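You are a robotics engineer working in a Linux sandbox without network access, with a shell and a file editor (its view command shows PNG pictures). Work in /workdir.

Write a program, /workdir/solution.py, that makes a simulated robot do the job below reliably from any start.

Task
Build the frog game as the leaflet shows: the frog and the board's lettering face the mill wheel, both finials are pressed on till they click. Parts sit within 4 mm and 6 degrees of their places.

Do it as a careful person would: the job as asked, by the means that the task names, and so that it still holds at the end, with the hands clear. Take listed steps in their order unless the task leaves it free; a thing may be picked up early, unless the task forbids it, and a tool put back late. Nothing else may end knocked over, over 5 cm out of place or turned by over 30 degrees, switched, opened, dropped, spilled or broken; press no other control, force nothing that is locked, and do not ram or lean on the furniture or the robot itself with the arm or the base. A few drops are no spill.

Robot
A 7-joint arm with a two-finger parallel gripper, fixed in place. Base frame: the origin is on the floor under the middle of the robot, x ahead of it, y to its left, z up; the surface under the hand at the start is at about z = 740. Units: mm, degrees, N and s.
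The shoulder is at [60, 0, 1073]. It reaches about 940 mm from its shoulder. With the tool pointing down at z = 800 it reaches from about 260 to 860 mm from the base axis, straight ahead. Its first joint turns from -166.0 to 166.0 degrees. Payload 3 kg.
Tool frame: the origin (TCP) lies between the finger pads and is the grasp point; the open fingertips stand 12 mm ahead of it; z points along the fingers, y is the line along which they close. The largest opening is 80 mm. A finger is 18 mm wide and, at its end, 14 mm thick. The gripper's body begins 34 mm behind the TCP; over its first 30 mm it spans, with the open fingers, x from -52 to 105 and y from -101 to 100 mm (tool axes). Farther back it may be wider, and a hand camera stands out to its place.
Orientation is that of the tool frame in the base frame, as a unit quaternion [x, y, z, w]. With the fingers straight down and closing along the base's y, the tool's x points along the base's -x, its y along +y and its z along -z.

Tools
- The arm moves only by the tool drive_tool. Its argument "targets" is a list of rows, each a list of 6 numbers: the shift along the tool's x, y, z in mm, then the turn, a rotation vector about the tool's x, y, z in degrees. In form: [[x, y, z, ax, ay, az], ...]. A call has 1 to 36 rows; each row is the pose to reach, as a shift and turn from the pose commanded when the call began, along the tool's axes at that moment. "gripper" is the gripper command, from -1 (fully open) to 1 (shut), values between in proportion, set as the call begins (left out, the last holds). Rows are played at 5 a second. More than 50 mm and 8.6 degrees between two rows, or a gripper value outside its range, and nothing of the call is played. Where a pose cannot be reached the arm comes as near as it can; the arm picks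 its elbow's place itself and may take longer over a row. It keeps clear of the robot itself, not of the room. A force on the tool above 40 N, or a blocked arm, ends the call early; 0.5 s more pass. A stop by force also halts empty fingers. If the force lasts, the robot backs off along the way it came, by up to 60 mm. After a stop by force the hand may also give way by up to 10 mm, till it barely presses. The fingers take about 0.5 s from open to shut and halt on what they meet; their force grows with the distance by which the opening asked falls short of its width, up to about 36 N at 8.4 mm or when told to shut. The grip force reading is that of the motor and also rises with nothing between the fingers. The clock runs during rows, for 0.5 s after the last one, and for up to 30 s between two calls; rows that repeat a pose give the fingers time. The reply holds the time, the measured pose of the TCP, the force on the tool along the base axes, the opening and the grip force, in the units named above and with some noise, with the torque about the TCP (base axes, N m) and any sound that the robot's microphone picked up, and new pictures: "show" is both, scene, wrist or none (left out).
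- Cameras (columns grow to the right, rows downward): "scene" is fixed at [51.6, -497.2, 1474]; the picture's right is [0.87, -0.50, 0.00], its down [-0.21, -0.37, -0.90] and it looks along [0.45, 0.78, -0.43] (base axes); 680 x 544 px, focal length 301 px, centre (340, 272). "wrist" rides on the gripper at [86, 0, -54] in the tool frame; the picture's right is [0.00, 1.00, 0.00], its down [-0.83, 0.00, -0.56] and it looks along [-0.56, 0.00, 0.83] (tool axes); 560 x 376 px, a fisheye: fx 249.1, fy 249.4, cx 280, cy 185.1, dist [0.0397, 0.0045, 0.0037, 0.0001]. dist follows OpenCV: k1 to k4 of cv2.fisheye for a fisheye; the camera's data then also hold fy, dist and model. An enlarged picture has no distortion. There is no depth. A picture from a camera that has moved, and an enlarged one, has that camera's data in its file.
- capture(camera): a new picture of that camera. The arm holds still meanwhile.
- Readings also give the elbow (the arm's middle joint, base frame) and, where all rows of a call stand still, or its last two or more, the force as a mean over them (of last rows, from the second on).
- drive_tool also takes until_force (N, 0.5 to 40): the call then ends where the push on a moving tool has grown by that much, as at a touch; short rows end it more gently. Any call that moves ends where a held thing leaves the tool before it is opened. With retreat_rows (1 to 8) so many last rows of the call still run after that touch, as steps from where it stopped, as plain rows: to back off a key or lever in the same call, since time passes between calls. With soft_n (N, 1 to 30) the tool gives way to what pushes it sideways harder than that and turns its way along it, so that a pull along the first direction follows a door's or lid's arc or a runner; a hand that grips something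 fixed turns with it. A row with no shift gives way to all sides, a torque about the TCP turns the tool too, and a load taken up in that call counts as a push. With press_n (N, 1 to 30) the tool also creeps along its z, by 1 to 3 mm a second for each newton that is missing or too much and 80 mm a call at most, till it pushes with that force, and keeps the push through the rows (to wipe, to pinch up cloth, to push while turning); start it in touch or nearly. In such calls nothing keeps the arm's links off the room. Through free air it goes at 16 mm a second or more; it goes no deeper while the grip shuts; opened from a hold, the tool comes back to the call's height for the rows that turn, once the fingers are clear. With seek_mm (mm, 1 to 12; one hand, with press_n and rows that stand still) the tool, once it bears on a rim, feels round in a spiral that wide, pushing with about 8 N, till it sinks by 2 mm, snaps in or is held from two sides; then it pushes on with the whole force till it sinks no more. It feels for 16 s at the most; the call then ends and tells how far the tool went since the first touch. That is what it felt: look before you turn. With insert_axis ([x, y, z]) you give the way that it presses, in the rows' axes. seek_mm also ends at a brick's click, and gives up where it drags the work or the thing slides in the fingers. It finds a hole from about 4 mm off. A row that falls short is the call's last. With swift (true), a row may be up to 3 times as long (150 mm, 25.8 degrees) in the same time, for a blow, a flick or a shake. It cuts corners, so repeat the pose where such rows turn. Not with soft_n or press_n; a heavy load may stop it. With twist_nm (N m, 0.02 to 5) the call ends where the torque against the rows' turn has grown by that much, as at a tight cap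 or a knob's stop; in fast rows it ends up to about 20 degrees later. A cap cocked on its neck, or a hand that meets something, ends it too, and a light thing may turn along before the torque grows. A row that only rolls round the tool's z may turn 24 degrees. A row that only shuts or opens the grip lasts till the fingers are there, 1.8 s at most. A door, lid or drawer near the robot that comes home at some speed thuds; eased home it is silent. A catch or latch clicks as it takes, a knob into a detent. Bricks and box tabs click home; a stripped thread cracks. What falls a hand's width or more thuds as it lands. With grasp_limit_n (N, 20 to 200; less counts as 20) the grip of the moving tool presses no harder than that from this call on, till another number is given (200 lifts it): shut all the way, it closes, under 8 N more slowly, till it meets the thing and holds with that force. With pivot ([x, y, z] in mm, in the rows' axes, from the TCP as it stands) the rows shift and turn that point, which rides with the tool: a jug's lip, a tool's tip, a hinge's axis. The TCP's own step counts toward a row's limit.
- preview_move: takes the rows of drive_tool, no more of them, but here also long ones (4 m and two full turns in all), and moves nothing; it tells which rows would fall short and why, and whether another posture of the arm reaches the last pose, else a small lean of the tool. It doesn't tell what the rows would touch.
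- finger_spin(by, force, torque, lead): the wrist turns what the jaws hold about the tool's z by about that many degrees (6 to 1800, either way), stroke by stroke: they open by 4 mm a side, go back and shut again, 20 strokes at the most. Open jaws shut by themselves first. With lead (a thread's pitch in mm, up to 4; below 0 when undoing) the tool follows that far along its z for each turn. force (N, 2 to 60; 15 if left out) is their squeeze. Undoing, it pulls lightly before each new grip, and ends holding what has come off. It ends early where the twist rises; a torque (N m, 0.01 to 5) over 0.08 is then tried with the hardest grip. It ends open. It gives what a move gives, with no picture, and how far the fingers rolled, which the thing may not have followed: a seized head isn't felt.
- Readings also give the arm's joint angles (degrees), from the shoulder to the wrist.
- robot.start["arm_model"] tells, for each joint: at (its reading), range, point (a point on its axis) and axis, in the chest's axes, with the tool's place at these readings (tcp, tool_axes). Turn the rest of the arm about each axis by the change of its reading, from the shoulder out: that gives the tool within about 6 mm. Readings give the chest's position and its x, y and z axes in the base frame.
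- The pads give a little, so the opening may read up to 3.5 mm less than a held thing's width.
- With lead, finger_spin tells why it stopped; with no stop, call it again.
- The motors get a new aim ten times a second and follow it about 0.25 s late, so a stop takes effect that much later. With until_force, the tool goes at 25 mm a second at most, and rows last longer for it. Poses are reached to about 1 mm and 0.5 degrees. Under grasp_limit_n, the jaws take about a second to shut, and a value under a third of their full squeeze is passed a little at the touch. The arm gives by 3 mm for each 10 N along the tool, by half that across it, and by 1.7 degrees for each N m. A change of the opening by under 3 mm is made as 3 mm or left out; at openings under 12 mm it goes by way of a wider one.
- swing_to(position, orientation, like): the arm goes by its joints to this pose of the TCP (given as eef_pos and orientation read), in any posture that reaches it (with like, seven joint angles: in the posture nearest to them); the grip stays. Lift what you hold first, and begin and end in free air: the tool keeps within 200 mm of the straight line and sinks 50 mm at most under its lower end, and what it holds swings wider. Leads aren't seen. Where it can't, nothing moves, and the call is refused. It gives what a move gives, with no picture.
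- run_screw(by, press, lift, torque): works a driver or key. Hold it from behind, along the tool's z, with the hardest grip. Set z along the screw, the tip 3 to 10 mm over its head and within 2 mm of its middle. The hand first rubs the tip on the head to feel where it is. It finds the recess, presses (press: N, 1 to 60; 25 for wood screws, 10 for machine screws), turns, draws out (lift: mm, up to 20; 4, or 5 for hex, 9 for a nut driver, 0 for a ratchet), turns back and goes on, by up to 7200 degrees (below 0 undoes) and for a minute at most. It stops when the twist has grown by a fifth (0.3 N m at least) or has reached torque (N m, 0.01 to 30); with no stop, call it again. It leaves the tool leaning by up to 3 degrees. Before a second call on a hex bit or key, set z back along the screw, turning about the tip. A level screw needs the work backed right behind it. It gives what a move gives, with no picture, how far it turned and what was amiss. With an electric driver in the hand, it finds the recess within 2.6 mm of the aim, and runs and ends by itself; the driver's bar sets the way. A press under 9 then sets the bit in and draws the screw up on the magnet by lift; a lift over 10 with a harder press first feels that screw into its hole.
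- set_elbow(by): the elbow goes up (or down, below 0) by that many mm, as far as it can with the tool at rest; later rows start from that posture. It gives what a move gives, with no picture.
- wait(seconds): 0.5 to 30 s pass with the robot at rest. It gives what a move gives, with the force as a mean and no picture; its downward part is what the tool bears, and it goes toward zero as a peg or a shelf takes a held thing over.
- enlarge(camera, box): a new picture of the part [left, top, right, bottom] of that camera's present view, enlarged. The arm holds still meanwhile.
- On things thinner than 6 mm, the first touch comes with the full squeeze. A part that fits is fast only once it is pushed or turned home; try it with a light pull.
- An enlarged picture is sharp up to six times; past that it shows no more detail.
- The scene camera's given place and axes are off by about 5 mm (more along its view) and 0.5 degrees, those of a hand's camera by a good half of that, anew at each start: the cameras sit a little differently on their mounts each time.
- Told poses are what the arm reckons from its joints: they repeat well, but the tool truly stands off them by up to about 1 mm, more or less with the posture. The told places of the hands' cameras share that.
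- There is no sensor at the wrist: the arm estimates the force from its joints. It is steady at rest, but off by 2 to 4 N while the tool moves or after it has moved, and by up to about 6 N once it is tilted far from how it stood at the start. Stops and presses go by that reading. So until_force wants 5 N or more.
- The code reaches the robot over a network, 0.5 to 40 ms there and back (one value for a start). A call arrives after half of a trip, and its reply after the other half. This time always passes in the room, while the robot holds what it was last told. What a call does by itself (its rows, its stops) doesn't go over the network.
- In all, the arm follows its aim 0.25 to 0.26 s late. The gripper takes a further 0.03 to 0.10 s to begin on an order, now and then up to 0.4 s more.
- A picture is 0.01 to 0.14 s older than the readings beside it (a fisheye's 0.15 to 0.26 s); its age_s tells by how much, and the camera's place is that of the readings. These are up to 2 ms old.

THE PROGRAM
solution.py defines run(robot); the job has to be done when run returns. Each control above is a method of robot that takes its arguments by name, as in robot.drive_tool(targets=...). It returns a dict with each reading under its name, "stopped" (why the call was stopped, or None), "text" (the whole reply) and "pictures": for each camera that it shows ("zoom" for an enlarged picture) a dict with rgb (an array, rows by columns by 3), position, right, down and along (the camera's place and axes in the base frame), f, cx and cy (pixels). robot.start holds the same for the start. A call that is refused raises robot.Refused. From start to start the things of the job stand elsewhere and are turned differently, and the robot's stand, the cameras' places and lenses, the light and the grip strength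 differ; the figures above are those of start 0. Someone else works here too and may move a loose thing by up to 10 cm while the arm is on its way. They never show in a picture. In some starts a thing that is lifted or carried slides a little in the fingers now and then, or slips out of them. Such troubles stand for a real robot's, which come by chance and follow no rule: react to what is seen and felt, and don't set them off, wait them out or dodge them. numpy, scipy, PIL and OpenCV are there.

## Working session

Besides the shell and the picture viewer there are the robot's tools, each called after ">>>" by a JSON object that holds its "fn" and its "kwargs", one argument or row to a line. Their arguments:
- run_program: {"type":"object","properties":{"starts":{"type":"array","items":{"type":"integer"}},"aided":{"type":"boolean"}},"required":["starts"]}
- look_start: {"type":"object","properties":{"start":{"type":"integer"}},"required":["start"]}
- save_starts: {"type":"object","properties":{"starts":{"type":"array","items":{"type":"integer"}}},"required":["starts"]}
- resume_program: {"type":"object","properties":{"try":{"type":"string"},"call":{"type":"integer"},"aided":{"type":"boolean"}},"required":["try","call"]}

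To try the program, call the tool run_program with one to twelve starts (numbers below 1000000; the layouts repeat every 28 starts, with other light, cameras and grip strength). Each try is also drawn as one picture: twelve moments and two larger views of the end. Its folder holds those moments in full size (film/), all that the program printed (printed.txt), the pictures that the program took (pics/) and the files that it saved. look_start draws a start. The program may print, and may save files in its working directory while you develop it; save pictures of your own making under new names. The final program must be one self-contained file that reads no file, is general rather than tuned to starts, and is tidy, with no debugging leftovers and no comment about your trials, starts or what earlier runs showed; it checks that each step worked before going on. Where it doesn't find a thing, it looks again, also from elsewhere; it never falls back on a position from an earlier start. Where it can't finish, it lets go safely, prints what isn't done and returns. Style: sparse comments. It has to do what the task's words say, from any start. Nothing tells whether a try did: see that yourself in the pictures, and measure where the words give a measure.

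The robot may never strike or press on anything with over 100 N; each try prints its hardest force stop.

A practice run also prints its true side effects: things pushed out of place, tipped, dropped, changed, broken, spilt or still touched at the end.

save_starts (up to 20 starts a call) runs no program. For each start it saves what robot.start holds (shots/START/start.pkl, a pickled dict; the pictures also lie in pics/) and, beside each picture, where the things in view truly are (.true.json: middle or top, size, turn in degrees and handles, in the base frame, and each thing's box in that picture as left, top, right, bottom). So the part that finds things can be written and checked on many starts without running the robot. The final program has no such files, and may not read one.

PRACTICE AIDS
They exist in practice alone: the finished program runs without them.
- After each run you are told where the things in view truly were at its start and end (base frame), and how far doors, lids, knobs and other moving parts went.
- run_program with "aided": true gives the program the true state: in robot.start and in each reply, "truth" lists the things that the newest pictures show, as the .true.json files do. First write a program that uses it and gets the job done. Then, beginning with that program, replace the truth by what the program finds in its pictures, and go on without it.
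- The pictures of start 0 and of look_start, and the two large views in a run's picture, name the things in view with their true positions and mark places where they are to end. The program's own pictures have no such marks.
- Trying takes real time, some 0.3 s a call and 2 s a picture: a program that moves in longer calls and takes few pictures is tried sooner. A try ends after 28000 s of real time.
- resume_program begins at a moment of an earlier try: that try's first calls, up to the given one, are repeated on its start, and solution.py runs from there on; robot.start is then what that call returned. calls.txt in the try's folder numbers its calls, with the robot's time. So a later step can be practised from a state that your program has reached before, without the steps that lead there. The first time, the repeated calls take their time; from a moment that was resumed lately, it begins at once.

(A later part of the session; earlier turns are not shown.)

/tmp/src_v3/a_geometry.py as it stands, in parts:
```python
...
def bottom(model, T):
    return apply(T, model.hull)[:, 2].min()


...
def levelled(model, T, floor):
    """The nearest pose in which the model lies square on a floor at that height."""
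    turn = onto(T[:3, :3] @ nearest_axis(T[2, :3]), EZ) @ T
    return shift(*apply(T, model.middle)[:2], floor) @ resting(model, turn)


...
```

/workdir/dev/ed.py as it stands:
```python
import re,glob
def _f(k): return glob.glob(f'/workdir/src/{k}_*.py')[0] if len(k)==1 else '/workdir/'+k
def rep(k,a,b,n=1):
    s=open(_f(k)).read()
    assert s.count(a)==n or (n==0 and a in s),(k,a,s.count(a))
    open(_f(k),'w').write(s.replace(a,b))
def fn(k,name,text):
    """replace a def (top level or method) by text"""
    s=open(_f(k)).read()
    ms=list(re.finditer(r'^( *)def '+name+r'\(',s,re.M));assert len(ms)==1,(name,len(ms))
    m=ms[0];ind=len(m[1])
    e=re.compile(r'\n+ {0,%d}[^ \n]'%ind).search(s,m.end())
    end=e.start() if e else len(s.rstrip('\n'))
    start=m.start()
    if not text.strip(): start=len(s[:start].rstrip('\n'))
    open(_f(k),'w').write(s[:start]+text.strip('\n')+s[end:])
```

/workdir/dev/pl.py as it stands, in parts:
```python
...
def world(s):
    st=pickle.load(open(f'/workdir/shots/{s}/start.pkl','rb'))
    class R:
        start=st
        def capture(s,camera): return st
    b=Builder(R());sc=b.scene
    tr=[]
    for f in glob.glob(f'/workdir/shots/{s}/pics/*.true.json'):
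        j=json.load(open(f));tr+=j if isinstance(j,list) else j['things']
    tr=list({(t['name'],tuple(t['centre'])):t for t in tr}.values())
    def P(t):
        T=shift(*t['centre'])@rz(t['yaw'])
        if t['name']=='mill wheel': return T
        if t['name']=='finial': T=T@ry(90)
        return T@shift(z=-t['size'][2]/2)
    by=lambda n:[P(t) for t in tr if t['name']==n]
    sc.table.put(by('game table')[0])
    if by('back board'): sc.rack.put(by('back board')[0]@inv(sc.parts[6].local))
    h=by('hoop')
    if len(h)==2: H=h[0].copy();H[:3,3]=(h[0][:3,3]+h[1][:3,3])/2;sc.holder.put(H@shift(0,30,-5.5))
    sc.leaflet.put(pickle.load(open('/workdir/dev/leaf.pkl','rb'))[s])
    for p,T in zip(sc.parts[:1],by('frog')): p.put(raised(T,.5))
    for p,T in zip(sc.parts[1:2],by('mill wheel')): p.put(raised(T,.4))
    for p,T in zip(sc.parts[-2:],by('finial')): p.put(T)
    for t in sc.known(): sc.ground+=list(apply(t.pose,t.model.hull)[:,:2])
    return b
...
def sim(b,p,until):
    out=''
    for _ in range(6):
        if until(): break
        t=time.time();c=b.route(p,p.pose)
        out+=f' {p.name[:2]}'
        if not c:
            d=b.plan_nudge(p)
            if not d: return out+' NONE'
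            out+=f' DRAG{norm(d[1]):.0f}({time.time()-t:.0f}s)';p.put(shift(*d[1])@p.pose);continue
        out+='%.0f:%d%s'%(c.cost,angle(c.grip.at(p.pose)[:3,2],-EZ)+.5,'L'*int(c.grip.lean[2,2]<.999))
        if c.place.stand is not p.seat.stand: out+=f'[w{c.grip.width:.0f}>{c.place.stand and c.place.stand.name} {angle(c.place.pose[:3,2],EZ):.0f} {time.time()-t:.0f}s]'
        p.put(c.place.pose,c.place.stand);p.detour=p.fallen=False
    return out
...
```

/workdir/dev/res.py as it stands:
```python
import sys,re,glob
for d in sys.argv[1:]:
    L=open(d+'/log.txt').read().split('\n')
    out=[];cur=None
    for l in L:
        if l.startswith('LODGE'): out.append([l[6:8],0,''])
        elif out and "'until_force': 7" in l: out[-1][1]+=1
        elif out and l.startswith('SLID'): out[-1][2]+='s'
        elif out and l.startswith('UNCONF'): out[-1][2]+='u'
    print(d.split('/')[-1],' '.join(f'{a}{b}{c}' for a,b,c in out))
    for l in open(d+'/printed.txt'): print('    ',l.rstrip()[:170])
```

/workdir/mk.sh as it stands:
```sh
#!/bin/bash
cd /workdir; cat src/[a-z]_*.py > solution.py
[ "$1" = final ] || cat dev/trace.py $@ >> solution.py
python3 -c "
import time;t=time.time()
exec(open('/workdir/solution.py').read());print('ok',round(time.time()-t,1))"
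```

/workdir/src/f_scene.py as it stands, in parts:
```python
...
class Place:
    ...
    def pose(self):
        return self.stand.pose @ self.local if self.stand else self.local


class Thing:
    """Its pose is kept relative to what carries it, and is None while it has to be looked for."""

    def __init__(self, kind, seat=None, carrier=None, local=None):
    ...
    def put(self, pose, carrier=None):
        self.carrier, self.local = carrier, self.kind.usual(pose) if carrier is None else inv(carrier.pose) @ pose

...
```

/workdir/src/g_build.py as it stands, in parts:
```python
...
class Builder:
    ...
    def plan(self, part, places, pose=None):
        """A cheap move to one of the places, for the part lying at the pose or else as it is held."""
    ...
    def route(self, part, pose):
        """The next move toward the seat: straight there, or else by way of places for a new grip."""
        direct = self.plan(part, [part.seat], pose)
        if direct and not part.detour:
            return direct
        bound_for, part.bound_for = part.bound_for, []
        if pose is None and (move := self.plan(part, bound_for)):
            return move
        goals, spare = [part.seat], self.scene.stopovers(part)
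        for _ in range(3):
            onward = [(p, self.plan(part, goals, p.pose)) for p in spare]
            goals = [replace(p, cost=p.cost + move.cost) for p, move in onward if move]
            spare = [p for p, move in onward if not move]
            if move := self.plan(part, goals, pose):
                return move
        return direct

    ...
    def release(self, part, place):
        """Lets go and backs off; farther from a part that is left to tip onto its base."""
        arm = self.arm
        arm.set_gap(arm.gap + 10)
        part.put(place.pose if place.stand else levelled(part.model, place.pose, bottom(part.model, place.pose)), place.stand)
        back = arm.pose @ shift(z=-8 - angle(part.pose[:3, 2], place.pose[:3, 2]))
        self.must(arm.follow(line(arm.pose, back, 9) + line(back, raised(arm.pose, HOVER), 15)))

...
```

```bash
cd /workdir && cat > /tmp/e.py <<'EOF'
import sys;sys.path.insert(0,'/workdir/dev')
from ed import *
rep('f','''        return self.stand.pose @ self.local if self.stand else self.local
''','''        return self.stand.pose @ self.local if self.stand else self.local

    def settled(self, model):
        """The pose in which the model comes to rest when it is let go here."""
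        return self.pose if self.stand else levelled(model, self.local, bottom(model, self.local))
''')
rep('g','place.pose if place.stand else levelled(part.model, place.pose, bottom(part.model, place.pose))','place.settled(part.model)')
rep('g','self.plan(part, goals, p.pose)','self.plan(part, goals, p.settled(part.model))')
rep('dev/pl.py','p.put(c.place.pose,c.place.stand)','p.put(c.place.settled(p.model),c.place.stand)')
EOF
python3 /tmp/e.py && ./mk.sh && cd dev && timeout 500 python3 pl.py 2 3 && python3 rb.py 0 '[1]'; rm -rf /tmp/src_v4; cp -r ../src /tmp/src_v4; du -sh ../runs; df -h /workdir | tail -1
```

```text
[0] ok 1.1
 2: fr1:0 mi1:0 ho0:10 ho3:28 ASIDE fi15:17[w36>None 90 21s] co0:0 co0:0 ba1:24 si3:16 si1:8 fi3:40 fi3:40
 3: fr1:0 mi6:19 ho0:10 ho3:28 co0:0 co0:0 ba0:0 si1:8 si0:0 fi3:51 fi4:35
ok  0 1 r607 z761   fr20:50[w40>B 28] fr1:0 24s
4.0G	../runs
/dev/vda        252G  5.4G   76G   7% /
```

>>> {"fn": "run_program", "kwargs": {
  "starts": [70,71,72,73,74,75,76,77,78,79],
  "aided": true
}}

```text
start 70: the program ran to its end; ended at 636 s after 536 calls; force stops 0; side effects: none; picture: runs/030_start70/film.png
truly, at the start (base frame, mm): game table middle [389.0, 677.0, 791.0], turned 128.0 degrees; corner post middle [611.0, 567.0, 808.0], turned -41.0 degrees; hoop middle [582.0, 520.0, 779.0], turned -41.0 degrees; corner post middle [656.0, 528.0, 808.0], turned -41.0 degrees; hoop middle [650.0, 460.0, 779.0], turned -41.0 degrees; back board middle [73.0, 861.0, 807.0], turned 33.0 degrees; side board middle [101.0, 818.0, 794.0], turned -57.0 degrees; side board middle [130.0, 774.0, 794.0], turned -57.0 degrees; frog middle [501.0, 460.0, 777.0], turned -117.0 degrees; mill wheel middle [713.0, 277.0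, 754.0], turned -60.0 degrees; finial middle [610.0, 356.0, 754.0], turned -102.0 degrees; finial middle [440.0, 404.0, 754.0], turned 151.0 degrees; post holder middle [636.0, 512.0, 751.0], turned -41.0 degrees
truly, at the end (base frame, mm): game table middle [389.0, 677.0, 791.0], turned 128.0 degrees; corner post middle [397.0, 515.0, 854.0], turned -142.0 degrees; hoop middle [384.0, 773.0, 823.0], turned -53.0 degrees; corner post middle [236.0, 725.0, 853.0], turned 37.0 degrees; hoop middle [481.0, 646.0, 823.0], turned 128.0 degrees; back board middle [315.0, 621.0, 869.0], turned 127.0 degrees; side board middle [109.0, 763.0, 794.0], turned 123.0 degrees; side board middle [469.0, 571.0, 856.0], turned 128.0 degrees; frog middle [358.0, 652.0, 847.0], turned 128.0 degrees; mill wheel middle [432.0, 709.0, 833.0], turned -53.0 degrees; finial middle [610.0, 356.0, 754.0], turned -102.0 degrees; finial middle [440.0, 404.0, 754.0], turned 151.0 degrees; board rack middle [101.0, 819.0, 753.0], turned -57.0 degrees
[380] side board: it slid in the fingers
[402] side board: it slid in the fingers
[424] side board: it slid in the fingers
[446] side board: it slid in the fingers
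[468] side board: it slid in the fingers
[490] side board: it slid in the fingers
[512] side board: it slid in the fingers
[534] side board: it slid in the fingers
[536] Not done: side board, finial, finial.
[536] end 636s real 713s cpu 91s

start 71: the program ran to its end; ended at 612 s after 525 calls; force stops 0; side effects: none; picture: runs/030_start71/film.png
truly, at the start (base frame, mm): game table middle [421.0, 582.0, 791.0], turned -45.0 degrees; corner post middle [665.0, 537.0, 808.0], turned -46.0 degrees; hoop middle [632.0, 492.0, 779.0], turned -46.0 degrees; corner post middle [706.0, 494.0, 808.0], turned -46.0 degrees; hoop middle [694.0, 427.0, 779.0], turned -46.0 degrees; back board middle [134.0, 779.0, 807.0], turned 77.0 degrees; side board middle [185.0, 768.0, 794.0], turned -13.0 degrees; side board middle [236.0, 756.0, 794.0], turned -13.0 degrees; frog middle [554.0, 404.0, 777.0], turned 148.0 degrees; mill wheel middle [547.0, 289.0, 754.0], turned -113.0 degrees; finial middle [617.0, 359.0, 754.0], turned -132.0 degrees; finial middle [667.0, 247.0, 754.0], turned -24.0 degrees
truly, at the end (base frame, mm): game table middle [421.0, 582.0, 791.0], turned -45.0 degrees; corner post middle [391.0, 740.0, 853.0], turned -45.0 degrees; hoop middle [326.0, 599.0, 823.0], turned 135.0 degrees; corner post middle [580.0, 555.0, 853.0], turned 46.0 degrees; hoop middle [440.0, 487.0, 823.0], turned -45.0 degrees; back board middle [485.0, 647.0, 869.0], turned -45.0 degrees; side board middle [514.0, 488.0, 856.0], turned -45.0 degrees; side board middle [327.0, 674.0, 856.0], turned -45.0 degrees; frog middle [448.0, 610.0, 847.0], turned -45.0 degrees; mill wheel middle [383.0, 544.0, 833.0], turned -45.0 degrees;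 finial middle [391.0, 740.0, 923.0], turned -98.0 degrees; finial middle [580.0, 555.0, 923.0], turned -45.0 degrees; leaflet middle [692.0, 793.0, 873.0], turned -41.0 degrees; post holder middle [685.0, 480.0, 751.0], turned -46.0 degrees; board rack middle [186.0, 768.0, 753.0], turned -13.0 degrees
[274] back board: it slid in the fingers
[403] finial: it is not where it was
[525] The frog game is built.
[525] end 612s real 725s cpu 76s

start 72: the program ran to its end; ended at 598 s after 525 calls; force stops 0; side effects: none; picture: runs/030_start72/film.png
truly, at the start (base frame, mm): game table middle [288.0, 477.0, 791.0], turned -45.0 degrees; corner post middle [632.0, 391.0, 808.0], turned -50.0 degrees; hoop middle [596.0, 348.0, 779.0], turned -50.0 degrees; corner post middle [670.0, 345.0, 808.0], turned -50.0 degrees; hoop middle [654.0, 279.0, 779.0], turned -50.0 degrees; back board middle [77.0, 699.0, 807.0], turned 44.0 degrees; side board middle [113.0, 662.0, 794.0], turned -46.0 degrees; side board middle [149.0, 624.0, 794.0], turned -46.0 degrees; frog middle [456.0, 559.0, 777.0], turned 26.0 degrees; mill wheel middle [599.0, 97.0, 754.0], turned -110.0 degrees; finial middle [478.0, 275.0, 754.0], turned -65.0 degrees; finial middle [386.0, 239.0, 754.0], turned -1.0 degrees
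truly, at the end (base frame, mm): game table middle [288.0, 477.0, 791.0], turned -45.0 degrees; corner post middle [260.0, 635.0, 853.0], turned -135.0 degrees; hoop middle [194.0, 496.0, 823.0], turned -45.0 degrees; corner post middle [447.0, 448.0, 853.0], turned 45.0 degrees; hoop middle [306.0, 382.0, 823.0], turned 135.0 degrees; back board middle [353.0, 542.0, 869.0], turned -45.0 degrees; side board middle [381.0, 383.0, 856.0], turned -45.0 degrees; side board middle [195.0, 570.0, 856.0], turned -45.0 degrees; frog middle [316.0, 504.0, 847.0], turned -45.0 degrees; mill wheel middle [250.0, 439.0, 833.0], turned -45.0 degrees; finial middle [260.0, 635.0, 923.0], turned -14.0 degrees; finial middle [447.0, 448.0, 923.0], turned -30.0 degrees; board rack middle [113.0, 662.0, 753.0], turned -46.0 degrees; leaflet middle [595.0, 650.0, 873.0], turned -47.0 degrees
[525] The frog game is built.
[525] end 598s real 722s cpu 84s

start 73: the program ran to its end; ended at 675 s after 536 calls; force stops 0; side effects: none; picture: runs/030_start73/film.png
truly, at the start (base frame, mm): game table middle [332.0, 614.0, 791.0], turned 36.0 degrees; corner post middle [605.0, 519.0, 808.0], turned -39.0 degrees; hoop middle [578.0, 470.0, 779.0], turned -39.0 degrees; corner post middle [651.0, 481.0, 808.0], turned -39.0 degrees; hoop middle [648.0, 413.0, 779.0], turned -39.0 degrees; back board middle [62.0, 816.0, 807.0], turned 73.0 degrees; side board middle [111.0, 800.0, 794.0], turned -17.0 degrees; side board middle [161.0, 785.0, 794.0], turned -17.0 degrees; frog middle [482.0, 372.0, 777.0], turned 63.0 degrees; mill wheel middle [610.0, 270.0, 754.0], turned 176.0 degrees; finial middle [393.0, 435.0, 754.0], turned 58.0 degrees; finial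 middle [393.0, 346.0, 754.0], turned -45.0 degrees
truly, at the end (base frame, mm): game table middle [332.0, 614.0, 791.0], turned 36.0 degrees; corner post middle [171.0, 612.0, 853.0], turned 126.0 degrees; hoop middle [299.0, 524.0, 823.0], turned -144.0 degrees; corner post middle [386.0, 766.0, 853.0], turned -54.0 degrees; hoop middle [429.0, 617.0, 823.0], turned 36.0 degrees; back board middle [278.0, 689.0, 869.0], turned 36.0 degrees; side board middle [440.0, 691.0, 856.0], turned 36.0 degrees; side board middle [225.0, 538.0, 856.0], turned 36.0 degrees; frog middle [310.0, 646.0, 847.0], turned 36.0 degrees; mill wheel middle [364.0, 571.0, 833.0], turned 36.0 degrees; finial middle [171.0, 612.0, 923.0], turned -14.0 degrees; finial middle [386.0, 766.0, 923.0], turned -101.0 degrees; leaflet middle [588.0, 847.0, 873.0], turned -31.0 degrees; board rack middle [111.0, 800.0, 753.0], turned -17.0 degrees
[51] frog: it is not where it was
[399] finial: it slid in the fingers
[536] The frog game is built.
[536] end 675s real 819s cpu 123s

start 74: the program ran to its end; ended at 655 s after 540 calls; force stops 0; side effects: none; picture: runs/030_start74/film.png
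truly, at the start (base frame, mm): game table middle [383.0, 514.0, 791.0], turned -45.0 degrees; corner post middle [640.0, 425.0, 808.0], turned -40.0 degrees; hoop middle [613.0, 376.0, 779.0], turned -40.0 degrees; corner post middle [686.0, 387.0, 808.0], turned -40.0 degrees; hoop middle [682.0, 319.0, 779.0], turned -40.0 degrees; back board middle [174.0, 726.0, 807.0], turned 38.0 degrees; side board middle [206.0, 685.0, 794.0], turned -52.0 degrees; side board middle [238.0, 644.0, 794.0], turned -52.0 degrees; frog middle [498.0, 331.0, 777.0], turned 160.0 degrees; mill wheel middle [559.0, 229.0, 754.0], turned -73.0 degrees; finial middle [612.0, 74.0, 754.0], turned -88.0 degrees; finial middle [360.0, 319.0, 754.0], turned 114.0 degrees; post holder middle [667.0, 371.0, 751.0], turned -40.0 degrees; board rack middle [206.0, 685.0, 753.0], turned -52.0 degrees
truly, at the end (base frame, mm): game table middle [383.0, 514.0, 791.0], turned -45.0 degrees; corner post middle [356.0, 672.0, 853.0], turned -135.0 degrees; hoop middle [289.0, 533.0, 823.0], turned 135.0 degrees; corner post middle [542.0, 484.0, 853.0], turned -136.0 degrees; hoop middle [401.0, 419.0, 823.0], turned -45.0 degrees; back board middle [449.0, 578.0, 869.0], turned -45.0 degrees; side board middle [476.0, 420.0, 856.0], turned -45.0 degrees; side board middle [290.0, 607.0, 856.0], turned -45.0 degrees; frog middle [412.0, 541.0, 847.0], turned -45.0 degrees; mill wheel middle [345.0, 476.0, 833.0], turned -46.0 degrees; finial middle [542.0, 484.0, 923.0], turned -44.0 degrees; finial middle [356.0, 672.0, 923.0], turned -10.0 degrees; board rack middle [206.0, 685.0, 753.0], turned -52.0 degrees
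[60] frog: it is not where it was
[540] The frog game is built.
[540] end 655s real 809s cpu 121s

start 75: the program ran to its end; ended at 607 s after 519 calls; force stops 0; side effects: none; picture: runs/030_start75/film.png
truly, at the start (base frame, mm): game table middle [322.0, 554.0, 791.0], turned 17.0 degrees; corner post middle [541.0, 426.0, 808.0], turned -15.0 degrees; hoop middle [536.0, 370.0, 779.0], turned -15.0 degrees; corner post middle [599.0, 410.0, 808.0], turned -15.0 degrees; hoop middle [623.0, 346.0, 779.0], turned -15.0 degrees; back board middle [164.0, 861.0, 807.0], turned 18.0 degrees; side board middle [180.0, 812.0, 794.0], turned -72.0 degrees; side board middle [196.0, 762.0, 794.0], turned -72.0 degrees; frog middle [465.0, 298.0, 777.0], turned 34.0 degrees; mill wheel middle [437.0, 227.0, 754.0], turned -45.0 degrees; finial middle [558.0, 167.0, 754.0], turned 79.0 degrees; finial middle [633.0, 187.0, 754.0], turned -100.0 degrees
truly, at the end (base frame, mm): game table middle [322.0, 554.0, 791.0], turned 17.0 degrees; corner post middle [168.0, 603.0, 853.0], turned -73.0 degrees; hoop middle [261.0, 479.0, 823.0], turned 17.0 degrees; corner post middle [421.0, 680.0, 853.0], turned -73.0 degrees; hoop middle [414.0, 526.0, 823.0], turned 17.0 degrees; back board middle [294.0, 642.0, 869.0], turned 17.0 degrees; side board middle [448.0, 593.0, 856.0], turned 17.0 degrees; side board middle [196.0, 515.0, 856.0], turned 17.0 degrees; frog middle [310.0, 591.0, 847.0], turned 17.0 degrees; mill wheel middle [337.0, 502.0, 833.0], turned 17.0 degrees; finial middle [168.0, 603.0, 923.0], turned -26.0 degrees; finial middle [421.0, 680.0, 923.0], turned -29.0 degrees; leaflet middle [547.0, 787.0, 873.0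], turned -51.0 degrees; board rack middle [180.0, 812.0, 753.0], turned -72.0 degrees
[519] The frog game is built.
[519] end 607s real 721s cpu 72s

start 76: the program ran to its end; ended at 652 s after 522 calls; force stops 0; side effects: none; picture: runs/030_start76/film.png
truly, at the start (base frame, mm): game table middle [478.0, 493.0, 791.0], turned -26.0 degrees; corner post middle [710.0, 357.0, 808.0], turned -45.0 degrees; hoop middle [678.0, 311.0, 779.0], turned -45.0 degrees; corner post middle [753.0, 314.0, 808.0], turned -45.0 degrees; hoop middle [742.0, 247.0, 779.0], turned -45.0 degrees; back board middle [202.0, 719.0, 807.0], turned 28.0 degrees; side board middle [226.0, 673.0, 794.0], turned -62.0 degrees; side board middle [250.0, 627.0, 794.0], turned -62.0 degrees; frog middle [567.0, 184.0, 777.0], turned -130.0 degrees; mill wheel middle [657.0, 65.0, 754.0], turned -30.0 degrees; finial middle [601.0, 274.0, 754.0], turned -140.0 degrees; finial middle [761.0, 138.0, 754.0], turned -156.0 degrees; board rack middle [226.0, 673.0, 753.0], turned -62.0 degrees
truly, at the end (base frame, mm): game table middle [478.0, 493.0, 791.0], turned -26.0 degrees; corner post middle [399.0, 633.0, 853.0], turned -26.0 degrees; hoop middle [382.0, 479.0, 823.0], turned 154.0 degrees; corner post middle [637.0, 518.0, 853.0], turned 64.0 degrees; hoop middle [526.0, 409.0, 823.0], turned 155.0 degrees; back board middle [518.0, 575.0, 869.0], turned -26.0 degrees; side board middle [597.0, 435.0, 856.0], turned -26.0 degrees; side board middle [359.0, 550.0, 856.0], turned -26.0 degrees; frog middle [495.0, 527.0, 847.0], turned -26.0 degrees; mill wheel middle [455.0, 444.0, 833.0], turned 154.0 degrees; finial middle [399.0, 633.0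, 923.0], turned 148.0 degrees; finial middle [637.0, 518.0, 923.0], turned -56.0 degrees; leaflet middle [639.0, 750.0, 873.0], turned -47.0 degrees
[95] mill wheel: it slipped out of the fingers
[413] finial: the fingers did not close on it
[522] The frog game is built.
[522] end 652s real 739s cpu 94s

start 77: the program ran to its end; ended at 635 s after 566 calls; force stops 0; side effects: none; picture: runs/030_start77/film.png
truly, at the start (base frame, mm): game table middle [360.0, 425.0, 791.0], turned 46.0 degrees; corner post middle [632.0, 400.0, 808.0], turned -46.0 degrees; hoop middle [600.0, 355.0, 779.0], turned -46.0 degrees; corner post middle [674.0, 358.0, 808.0], turned -46.0 degrees; hoop middle [663.0, 291.0, 779.0], turned -46.0 degrees; back board middle [196.0, 651.0, 807.0], turned 18.0 degrees; side board middle [212.0, 601.0, 794.0], turned -72.0 degrees; side board middle [228.0, 552.0, 794.0], turned -72.0 degrees; frog middle [422.0, 208.0, 777.0], turned 131.0 degrees; mill wheel middle [542.0, 127.0, 754.0], turned 42.0 degrees; finial middle [537.0, 302.0, 754.0], turned -32.0 degrees; finial middle [717.0, 109.0, 754.0], turned 30.0 degrees
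truly, at the end (base frame, mm): game table middle [360.0, 425.0, 791.0], turned 46.0 degrees; corner post middle [202.0, 395.0, 853.0], turned -134.0 degrees; hoop middle [343.0, 330.0, 823.0], turned -134.0 degrees; corner post middle [386.0, 584.0, 853.0], turned 46.0 degrees; hoop middle [454.0, 444.0, 823.0], turned -134.0 degrees; back board middle [294.0, 489.0, 869.0], turned 46.0 degrees; side board middle [452.0, 519.0, 856.0], turned 46.0 degrees; side board middle [268.0, 330.0, 856.0], turned 46.0 degrees; frog middle [332.0, 453.0, 847.0], turned 46.0 degrees; mill wheel middle [398.0, 387.0, 833.0], turned 45.0 degrees; finial middle [386.0, 584.0, 923.0], turned -13.0 degrees; finial middle [202.0, 395.0, 923.0], turned 76.0 degrees; board rack middle [212.0, 600.0, 753.0], turned -72.0 degrees; leaflet middle [527.0, 728.0, 873.0], turned -46.0 degrees; post holder middle [653.0, 344.0, 751.0], turned -46.0 degrees
[267] back board: it slid in the fingers
[303] back board: it slid in the fingers
[409] side board: it slid in the fingers
[566] The frog game is built.
[566] end 635s real 731s cpu 73s

start 78: the program ran to its end; ended at 564 s after 481 calls; force stops 0; side effects: none; picture: runs/030_start78/film.png
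truly, at the start (base frame, mm): game table middle [334.0, 542.0, 791.0], turned 28.0 degrees; corner post middle [562.0, 458.0, 808.0], turned -38.0 degrees; hoop middle [536.0, 408.0, 779.0], turned -38.0 degrees; corner post middle [610.0, 421.0, 808.0], turned -38.0 degrees; hoop middle [607.0, 353.0, 779.0], turned -38.0 degrees; back board middle [97.0, 784.0, 807.0], turned 42.0 degrees; side board middle [132.0, 746.0, 794.0], turned -48.0 degrees; side board middle [167.0, 708.0, 794.0], turned -48.0 degrees; frog middle [462.0, 279.0, 777.0], turned -62.0 degrees; mill wheel middle [575.0, 220.0, 754.0], turned -60.0 degrees; finial middle [392.0, 311.0, 754.0], turned 36.0 degrees; finial middle [471.0, 372.0, 754.0], turned 108.0 degrees
truly, at the end (base frame, mm): game table middle [334.0, 542.0, 791.0], turned 28.0 degrees; corner post middle [174.0, 562.0, 853.0], turned 118.0 degrees; hoop middle [288.0, 457.0, 823.0], turned -152.0 degrees; corner post middle [408.0, 685.0, 853.0], turned 119.0 degrees; hoop middle [430.0, 531.0, 823.0], turned 28.0 degrees; back board middle [291.0, 624.0, 869.0], turned 28.0 degrees; side board middle [451.0, 603.0, 856.0], turned 28.0 degrees; side board middle [217.0, 481.0, 856.0], turned 28.0 degrees; frog middle [316.0, 576.0, 847.0], turned 28.0 degrees; mill wheel middle [360.0, 495.0, 833.0], turned -152.0 degrees; finial middle [408.0, 685.0, 923.0], turned -106.0 degrees; finial middle [174.0, 562.0, 923.0], turned 68.0 degrees; leaflet middle [571.0, 799.0, 873.0], turned -42.0 degrees; post holder middle [590.0, 404.0, 751.0], turned -38.0 degrees; board rack middle [133.0, 745.0, 753.0], turned -47.0 degrees
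[481] The frog game is built.
[481] end 564s real 686s cpu 74s

start 79: the program ran to its end; ended at 639 s after 519 calls; force stops 0; side effects: none; picture: runs/030_start79/film.png
truly, at the start (base frame, mm): game table middle [325.0, 540.0, 791.0], turned -126.0 degrees; corner post middle [543.0, 463.0, 808.0], turned -32.0 degrees; hoop middle [522.0, 411.0, 779.0], turned -32.0 degrees; corner post middle [593.0, 432.0, 808.0], turned -32.0 degrees; hoop middle [598.0, 364.0, 779.0], turned -32.0 degrees; back board middle [143.0, 801.0, 807.0], turned 11.0 degrees; side board middle [153.0, 750.0, 794.0], turned -79.0 degrees; side board middle [163.0, 699.0, 794.0], turned -79.0 degrees; frog middle [450.0, 227.0, 777.0], turned -39.0 degrees; mill wheel middle [541.0, 206.0, 754.0], turned 89.0 degrees; finial middle [395.0, 319.0, 754.0], turned 177.0 degrees; finial middle [618.0, 159.0, 754.0], turned 52.0 degrees
truly, at the end (base frame, mm): game table middle [325.0, 540.0, 791.0], turned -126.0 degrees; corner post middle [477.0, 594.0, 853.0], turned -35.0 degrees; hoop middle [328.0, 637.0, 823.0], turned 54.0 degrees; corner post middle [324.0, 380.0, 853.0], turned -36.0 degrees; hoop middle [235.0, 507.0, 823.0], turned 54.0 degrees; back board middle [401.0, 487.0, 869.0], turned -126.0 degrees; side board middle [248.0, 434.0, 856.0], turned -126.0 degrees; side board middle [402.0, 648.0, 856.0], turned -126.0 degrees; frog middle [357.0, 518.0, 847.0], turned -126.0 degrees; mill wheel middle [282.0, 573.0, 833.0], turned -126.0 degrees; finial middle [324.0, 380.0, 923.0], turned -106.0 degrees; finial middle [477.0, 594.0, 923.0], turned -94.0 degrees; leaflet middle [572.0, 761.0, 873.0], turned -60.0 degrees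; board rack middle [152.0, 752.0, 753.0], turned -79.0 degrees; post holder middle [576.0, 413.0, 751.0], turned -32.0 degrees
[337] side board: it slid in the fingers
[519] The frog game is built.
[519] end 640s real 786s cpu 115s
```

```bash
cd /workdir && python3 dev/res.py runs/030_* | grep -v "^  " ; awk '/#33[0-9] /{f=1} f{print} /#404 /{exit}' runs/030_start70/log.txt | grep -v "^  ok\|wait\|swing" | cut -c1-210 | head -90
```

```text
030_start70 fr1 mi1 ho1 ho1 co1 co1 ba1 si1 si9ssssssss
030_start71 fr1 mi1 ho1 ho1 co1 co2s ba1 si1s si1 fi1 fi1
030_start72 fr1 mi1 ho2s ho1 co1s co1s ba1 si1 si1 fi1 fi1
030_start73 fr1 mi1 ho1 ho1 co2 co1 ba1 si1 si2sss fi1 fi1 fi1
030_start74 fr1 mi1 ho1 ho1 co1 co1s ba1 si1 si1 fi1s fi1 fi1uu
030_start75 fr1 mi1 ho1 ho1s co1 co2s ba1 si1s si1 fi1 fi1
030_start76 fr1 mi0 mi1 ho1 ho1 co1 co1 ba1 si1 si1 fi1 fi1
030_start77 fr1 mi1 ho1 ho1 co1 co3ss ba1s si2s si1s fi1 fi1
030_start78 fr1 mi1 ho1 ho1s co1 co1 ba2 si1 si1ss fi1 fi1
030_start79 fr1 mi1 ho1 ho1 co1 co1 ba1 si2s si1 fi1 fi1 fi1
  #330 409s drive 3 {} [459.5, 565.2, 990.9] F [-0.3, -0.4, -0.9] g 18.0 
  #332 414s drive 1 {} [107.3, 824.6, 966.6] F [0.5, -0.3, 1.1] g 18.0 
  #335 417s drive 9 {'gripper': 0.45} [109.6, 824.6, 861.6] F [0.0, 0.1, 0.4] g 22.0 
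  FIT66 measure_stand stand q=0.93/0.61 n=490 [100. 818. 790.] -57/0 d [ 0.2  1.  -0.2  0.  -0.  -0. ] tr 
  FIT67 measure side board q=0.98/0.85 n=172 [100. 818. 794.] -57/0 d [-0.  -0.1  0.   0.  -0.   0. ] tr [1.4 0.  0.3] -57/0
  #339 420s drive 5 {'until_force': 9} [109.8, 824.7, 841.0] F [0.5, 1.3, 0.2] g 22.0 
  #340 422s drive 7 {'until_force': 9} [109.9, 824.7, 809.7] F [0.0, 0.1, 0.0] g 22.0 
  #341 423s drive 1 {'until_force': 9} [109.3, 823.9, 805.2] F [0.2, 0.6, 0.6] g 22.0 
  settled [-0.36 -0.66 -0.48] [ 0.09 -0.09 -0.38] goal [109.66 824.56 805.68] q [  88.   72.    2.   44.  -18.   56. -116.]
  #342 424s drive 2 {'gripper': 1.0} [109.3, 824.0, 805.3] F [0.2, 0.8, 0.6] g 7.5 
  #343 425s drive 5 {} [109.5, 824.8, 829.2] F [-0.8, 0.4, -1.1] g 8.0 
  FIT68 measure_held side board q=0.85/0.75 n=208 [ 99. 819. 818.] -56/1 d [-0.4  0.  -0.1  0.8 -0.2 -0.1] tr [ 1.6 -0.5  0.4] -56/0
ROUTE side board
  -> (0.8, array([ 0.2, 11.8, 57.4]), array([ 0.01,  0.28, -0.96]), array([-0.,  1.,  0.]), 0.0, 'board rack', array([107., 761., 748.])) 0.0s
LODGE side board
  #347 433s drive 25 {} [96.8, 753.7, 860.2] F [-0.5, 0.0, -0.6] g 8.0 
  #350 434s drive 1 {} [97.5, 754.9, 850.4] F [-0.7, 0.5, 0.4] g 8.0 
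  FIT69 measure_stand board rack q=0.95/0.65 n=122 [ 99. 818. 752.] -57/0 d [-0.1 -0.5 -0.2  0.  -0.  -0. ] tr [1.8 0.2 0.5] -57/0
  FIT70 measure_held side board q=0.75/0.65 n=168 [106. 761. 839.] 123/1 d [ 0.9  0.2  0.3 -0.9  0.6 -0.1] tr [1.8 0.2 0.2] 123/1
  #356 437s drive 4 {'until_force': 9} [98.0, 754.7, 833.2] F [0.7, 1.6, 0.7] g 8.0 
  #357 438s drive 1 {'until_force': 9} [97.9, 754.6, 829.1] F [-1.1, -0.7, -0.2] g 8.0 
  #358 439s drive 1 {'until_force': 9} [97.6, 754.7, 826.2] F [-1.5, -0.9, -0.5] g 8.0 
  settled [-0.09  0.02 21.19] [-0.03 -0.27 -0.02] goal [ 97.69 754.68 805.01] q [ 92.  66. -15.  50.  26.  77.  42.]
  #359 444s drive 21 {'until_force': 7} [97.5, 755.0, 805.4] F [1.5, -0.7, 1.2] g 8.0 stopped in row 21: the force on the tool changed by as much as was asked; the commanded pose now lies on the row's line, as 
  #360 445s drive 2 {'gripper': 0.55} [98.1, 754.2, 805.6] F [0.2, 0.1, 1.0] g 18.0 
  #361 446s drive 5 {} [97.5, 754.2, 859.7] F [-1.6, 0.5, 0.2] g 18.0 
ROUTE side board
  -> (0.8, array([ 0., 50., 73.]), array([-0.,  0., -1.]), array([-0., -1., -0.]), 22.0, 'game table', array([307., 782., 810.])) 0.2s
PICK side board
  #362 448s drive 5 {} [97.0, 753.7, 968.8] F [-1.0, -0.7, 1.6] g 18.0 
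  #366 456s drive 8 {'gripper': 0.45} [64.6, 733.2, 875.9] F [-0.3, 2.0, 1.7] g 22.0 
  FIT71 measure_stand stand q=0.92/0.69 n=455 [ 87. 810. 790.] -57/0 d [ 0.1  0.6  0.  -0.   0.   0.1] tr 
  FIT72 measure side board q=0.95/0.65 n=156 [122. 771. 794.] 123/0 d [-0.3 -0.1 -0.   0.  -0.   0.1] tr [-14.2 -10.7   0.4] 123/0
  #370 459s drive 6 {'until_force': 9} [80.4, 743.4, 856.1] F [0.2, -0.3, 0.8] g 22.0 
  #371 461s drive 7 {'until_force': 9} [80.0, 742.8, 823.8] F [-1.1, 0.1, -0.1] g 22.0 
  #372 462s drive 1 {'until_force': 9} [80.3, 742.9, 820.9] F [-1.2, -1.0, 1.7] g 22.0 
  settled [-0.13 -0.2   0.33] [-0.27 -0.   -0.13] goal [ 80.43 743.1  820.57] q [  87.   53.    2.   75.   -3.   53. -124.]
  #373 463s drive 2 {'gripper': 1.0} [80.3, 743.0, 820.8] F [-1.2, -0.8, 1.7] g 8.0 
  #374 464s drive 5 {} [80.7, 743.0, 844.9] F [-0.1, 0.9, -0.3] g 8.0 
  FIT73 measure_held side board q=0.93/0.74 n=249 [107. 761. 817.] 123/1 d [-18.3  -0.4   0.1   0.8  -0.1   0.3] tr [ 2.1 -0.8  0.7] 123/0
SLID from 0.44 n=258 True
  #378 468s drive 9 {'until_force': 7} [80.4, 743.2, 820.7] F [-0.9, 1.2, -0.4] g 8.0 
  #379 469s drive 2 {'gripper': 0.55} [80.4, 743.2, 820.8] F [-0.8, 1.2, 0.1] g 18.0 
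  #380 471s drive 5 {} [80.4, 743.4, 875.9] F [0.0, 0.1, -1.5] g 18.0 
PRINT side board: it slid in the fingers
  FIT74 spot_in_slot side board q=0.51/0.41 n=340 [107. 761. 794.] -56/1 d [-0.9 -0.   0.2 -0.5  1.   0.3] tr [ 2.2 -0.5 -0. ] 123/0
  FIT75 spot_in_slot side board q=0.82/0.70 n=373 [107. 760. 793.] 123/0 d [-0.2 -0.  -0.2 -0.   0.5  0. ] tr [ 2.3 -0.1  0.6] 123/0
  FIT76 spot_in_slot side board q=0.53/0.37 n=338 [107. 761. 794.] -56/1 d [-0.4 -0.7  0.7 -0.7  0.5  0.3] tr [ 1.8 -0.7 -0.3] 123/0
  FIT77 spot_in_slot side board q=0.53/0.38 n=313 [124. 772. 793.] 124/9 d [-0.2 -0.1  0.  -0.4 -0.2  0.7] tr [-15.4 -11.9   0.7] 123/0
  FIT78 spot_in_slot side board q=0.34/0.27 n=314 [140. 782. 792.] -56/14 d [ 0.  -0.1  0.   0.5  0.1  0.2] tr [-31.5 -22.4   1.8] 123/0
  FIT79 spot_in_slot side board q=0.83/0.71 n=366 [107. 760. 793.] 123/0 d [-0.1 -0.9 -0.3 -0.1  0.5  0. ] tr [ 2.1 -0.2  0.7] 123/0
ROUTE side board
  -> (0.8, array([ 0., 50., 73.]), array([-0.,  0., -1.]), array([ 0., -1., -0.]), 22.0, 'game table', array([307., 782., 810.])) 0.2s
PICK side board
  #384 475s drive 4 {} [80.0, 742.9, 965.5] F [1.5, 1.5, 0.3] g 18.0 
  #388 479s drive 8 {'gripper': 0.45} [64.9, 732.0, 874.6] F [0.1, 0.1, -0.9] g 22.0 
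  FIT80 measure_stand stand q=0.93/0.67 n=457 [ 87. 810. 789.] -57/0 d [-0.1  0.2  0.  -0.  -0.  -0. ] tr 
  FIT81 measure side board q=0.96/0.65 n=154 [123. 771. 793.] 123/0 d [-0.3 -0.1 -0.   0.  -0.   0.1] tr [-14.4 -11.3   0.7] 123/0
  #392 482s drive 6 {'until_force': 9} [81.7, 743.8, 855.1] F [0.2, 0.1, 1.5] g 22.0 
  #393 484s drive 7 {'until_force': 9} [81.3, 743.9, 824.4] F [-0.5, -0.7, 0.4] g 22.0 
  #394 484s drive 1 {'until_force': 9} [82.1, 743.4, 820.6] F [0.6, -0.6, 0.8] g 22.0 
  settled [ 0.28 -0.19  0.19] [-0.15 -0.08 -0.12] goal [ 81.82 743.59 820.41] q [  86.   53.    3.   75.   -3.   52. -124.]
  #395 486s drive 2 {'gripper': 1.0} [82.0, 743.3, 820.5] F [-0.1, -0.8, 1.3] g 8.0 
  #396 487s drive 5 {} [82.4, 743.2, 844.4] F [-0.1, 0.3, -2.1] g 8.0 
  FIT82 measure_held side board q=0.94/0.77 n=248 [107. 760. 818.] 123/1 d [-19.7  -0.   -0.3   0.8  -0.1   0.6] tr [ 1.6 -0.2  0.4] 123/0
SLID from 0.42 n=257 True
  #400 491s drive 8 {'until_force': 7} [82.0, 743.3, 820.2] F [-0.6, 0.5, 0.5] g 8.0 
  #401 492s drive 2 {'gripper': 0.55} [82.0, 743.5, 820.6] F [0.0, 0.6, 1.6] g 18.0 
  #402 494s drive 5 {} [82.1, 743.0, 875.4] F [0.5, 2.3, -0.7] g 18.0 
PRINT side board: it slid in the fingers
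  FIT83 spot_in_slot side board q=0.52/0.42 n=334 [107. 761. 795.] -57/2 d [-0.9 -0.2  0.2 -1.7  1.  -0.7] tr [ 1.8 -0.4 -0.5] 123/0
  FIT84 spot_in_slot side board q=0.99/0.75 n=329 [107. 761. 794.] 123/1 d [-1.4 -1.4 -0.   0.1  1.3 -0.3] tr [ 2.2 -0.4  0.4] 123/0
  FIT85 spot_in_slot side board q=0.39/0.25 n=297 [110. 762. 794.] -56/3 d [-0.1  0.1  0.  -0.4  0.2  0.6] tr [-0.5 -1.4  0.4] 123/0
  FIT86 spot_in_slot side board q=0.53/0.40 n=309 [124. 772. 793.] 123/8 d [ 0.  -0.2 -0.1 -0.5 -0.  -0. ] tr [-15.4 -11.2   0.6] 123/0
  FIT87 spot_in_slot side board q=0.37/0.27 n=312 [142. 784. 792.] -57/15 d [ 0.2 -0.1 -0.   0.4 -0.1 -0.5] tr [-33.3 -22.8   1.7] 123/0
  FIT88 spot_in_slot side board q=0.98/0.76 n=329 [107. 761. 794.] 123/1 d [-1.4 -0.8  0.1  0.1  1.3 -0.3] tr [ 2.5 -0.1  0.2] 123/0
ROUTE side board
  -> (0.8, array([ 0., 50., 73.]), array([ 0.,  0., -1.]), array([-0., -1., -0.]), 22.0, 'game table', array([307., 782., 810.])) 0.2s
PICK side board
  #406 498s drive 5 {} [82.1, 743.5, 965.5] F [0.0, 1.8, 0.7] g 18.0 
  #410 502s drive 8 {'gripper': 0.45} [65.7, 733.6, 875.5] F [0.9, 0.3, 0.2] g 22.0 
  FIT89 measure_stand stand q=0.94/0.67 n=462 [ 86. 810. 789.] -57/0 d [-0.1 -0.4 -0.2 -0.   0.  -0. ] tr 
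  FIT90 measure side board q=0.95/0.60 n=152 [126. 774. 794.] 123/1 d [-0.1 -0.2 -0.   0.  -0.   0. ] tr [-17.  -13.    0.5] 123/0
  #414 505s drive 7 {'until_force': 9} [84.2, 745.9, 855.5] F [-1.5, -0.1, -0.3] g 22.0 
  #415 507s drive 7 {'until_force': 9} [84.4, 746.5, 824.7] F [1.4, 0.3, 0.2] g 22.0 
  #416 508s drive 1 {'until_force': 9} [84.8, 745.5, 820.3] F [1.5, 0.5, -1.3] g 22.0 
  settled [ 0.38 -0.71 -0.15] [-0.07 -0.24  0.21] goal [ 84.42 746.21 820.45] q [  86.   53.    3.   75.   -2.   51. -124.]
  #417 509s drive 2 {'gripper': 1.0} [84.5, 746.2, 820.6] F [1.7, 1.8, 0.0] g 8.0 
  #418 510s drive 5 {} [84.3, 745.4, 844.0] F [-0.2, 0.4, -2.0] g 8.0 
  FIT91 measure_held side board q=0.84/0.68 n=254 [107. 761. 818.] 123/2 d [-21.1  -0.2  -2.1   0.2  -1.4   0.4] tr [ 0.5 -0.3  0.3] 123/1
```

```bash
cd /workdir && for r in 71 73 77 79; do echo == $r; grep "^  FIT.* measure \|measure_held\|^PRINT" runs/030_start$r/log.txt | grep -B2 "slid in" | grep -v "^--\|PRINT" | cut -c1-170; done; echo; for r in 71 73 74 76; do echo == $r; grep "FIT\|^PRINT\|^[A-Z]" runs/030_start$r/log.txt | grep -B4 -A4 "not where\|not close" | cut -c1-170; done
```

```text
== 71
  FIT54 measure back board q=0.93/0.72 n=176 [128. 750. 807.] 77/0 d [ 0.   0.  -0.   0.   0.  -0.2] tr [ 5.9 28.8 -0.1] 77/0
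  FIT55 measure_held back board q=0.69/0.49 n=281 [133. 769. 831.] 76/1 d [19.   0.4  0.2 -0.2  1.2  0.8] tr [ 1.4 10.2 -0.1] 77/0
== 73
  FIT75 measure finial q=0.91/0.60 n=120 [393. 436. 754.] 50/90 d [-0.1 -0.6 -0.  -0.   0.   0.3] tr [-0.1 -0.7  0.3] 58/90
  FIT76 measure_held finial q=0.42/0.30 n=114 [397. 432. 782.] 47/89 d [ 6.1  0.8 -4.1 -0.9 50.   3. ] tr [-6.1  1.4 -4.1] -178/90
== 77
  FIT52 measure back board q=0.96/0.74 n=188 [196. 651. 808.] 18/0 d [ 0.1 -0.   0.  -0.  -0.   0. ] tr [ 0.3 -0.  -0.6] 18/0
  FIT53 measure_held back board q=0.66/0.47 n=181 [211. 655. 830.] 18/4 d [18.1 -0.2  1.5 -0.1 -3.9  0.1] tr [-14.8  -4.5   1. ] 18/0
  FIT57 measure back board q=0.91/0.69 n=187 [205. 655. 807.] 18/3 d [ 0.1 -0.   0.   0.  -0.  -0. ] tr [-9.5 -2.7 -0.5] 18/0
  FIT58 measure_held back board q=0.53/0.41 n=248 [197. 652. 831.] 18/0 d [-11.8  -0.4   1.1   0.2   2.7  -0.1] tr [ 0.3 -0.1  0.3] 18/0
  FIT76 measure side board q=0.96/0.85 n=192 [212. 600. 794.] -72/0 d [-0.2 -0.   0.   0.   0.   0. ] tr [ 0.5 -0.4  0.3] -72/0
  FIT77 measure_held side board q=0.90/0.74 n=133 [212. 601. 798.] -72/3 d [-0.1 -0.4 18.7 -0.  -2.7 -0.1] tr [ 1.8  0.4 -4.3] -72/0
== 79
  FIT73 measure side board q=0.96/0.86 n=172 [153. 750. 794.] -79/0 d [-0.4 -0.1  0.  -0.   0.   0. ] tr [-0.3 -0.5  0.5] -79/0
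  FIT74 measure_held side board q=0.77/0.60 n=109 [156. 751. 824.] -78/4 d [ 4.1 -1.  -5.6  0.5 -4.4 -0.5] tr [-2.7 -0.4 -6.4] -79/0

== 71
ROUTE finial
PICK finial
  FIT82 measure finial q=0.00/0.04 n=147 [616. 356. 754.] -135/90 d [-0.9 -1.1  0.   0.  -0.   0.3] tr [-45.5  41.5   0. ] 105/90
  FIT83 search finial q=0.00/0.06 n=157 [607. 353. 754.] -135/90 d  tr [-36.3  45.5   0. ] 105/90
PRINT finial: it is not where it was
LOOK_BY_COLOUR finial
  FIT84 search finial q=0.85/0.56 n=124 [572. 399. 754.] 15/90 d  tr [-0.8 -0.5 -0.1] 105/90
ROUTE finial
PICK finial
== 73
ROUTE frog
PICK frog
  FIT17 measure frog q=0.00/0.00 n=247 [483. 373. 777.] 63/0 d [ 0.1  0.2  0.  -0.   0.   0.3] tr [14.5 62.2 -0. ] 64/0
  FIT18 search frog q=0.05/0.05 n=276 [479. 383. 777.] 175/0 d  tr [18.1 52.5 -0. ] 64/0
PRINT frog: it is not where it was
LOOK_BY_COLOUR frog
  FIT19 search frog q=0.73/0.46 n=269 [497. 434. 777.] 64/0 d  tr [ 0.1  0.6 -0.3] 64/0
ROUTE frog
PICK frog
== 74
ROUTE frog
PICK frog
  FIT35 measure frog q=0.00/0.03 n=257 [498. 331. 778.] 161/0 d [ 0.1 -0.8  0.  -0.  -0.   1.1] tr [ 79.7 -21.1  -0.7] 158/0
  FIT36 search frog q=0.00/0.04 n=263 [498. 344. 778.] 9/0 d  tr [ 79.9 -34.3  -0.7] 158/0
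PRINT frog: it is not where it was
LOOK_BY_COLOUR frog
  FIT37 search frog q=0.72/0.45 n=260 [579. 310. 778.] 158/0 d  tr [-0.6 -0.3 -1. ] 158/0
ROUTE frog
PICK frog
== 76
  FIT81 confirm side board q=0.94/0.81 n=210 [598. 434. 857.] -26/1 d [ 0.2 -0.3  0.3 -0.6 -0.7 -0.2] tr [-1.4  0.5 -1. ] -26/0
ROUTE finial
PICK finial
  FIT82 measure finial q=0.68/0.48 n=152 [619. 264. 754.] -145/90 d [-1.3 -0.5 -0.   0.  -0.  -0.1] tr [-0.7  0.9 -0.3] -55/90
PRINT finial: the fingers did not close on it
ROUTE finial
PICK finial
  FIT83 refresh finial q=0.35/0.19 n=121 [618. 262. 754.] -148/90 d [-0.4 -1.7  0.   0.  -0.  -3.1] tr [ 5.5  7.5 -0.3] -26/90
  FIT84 search finial q=0.80/0.53 n=122 [625. 269. 754.] -117/90 d  tr [-1.2  1.2 -0.3] -26/90
```

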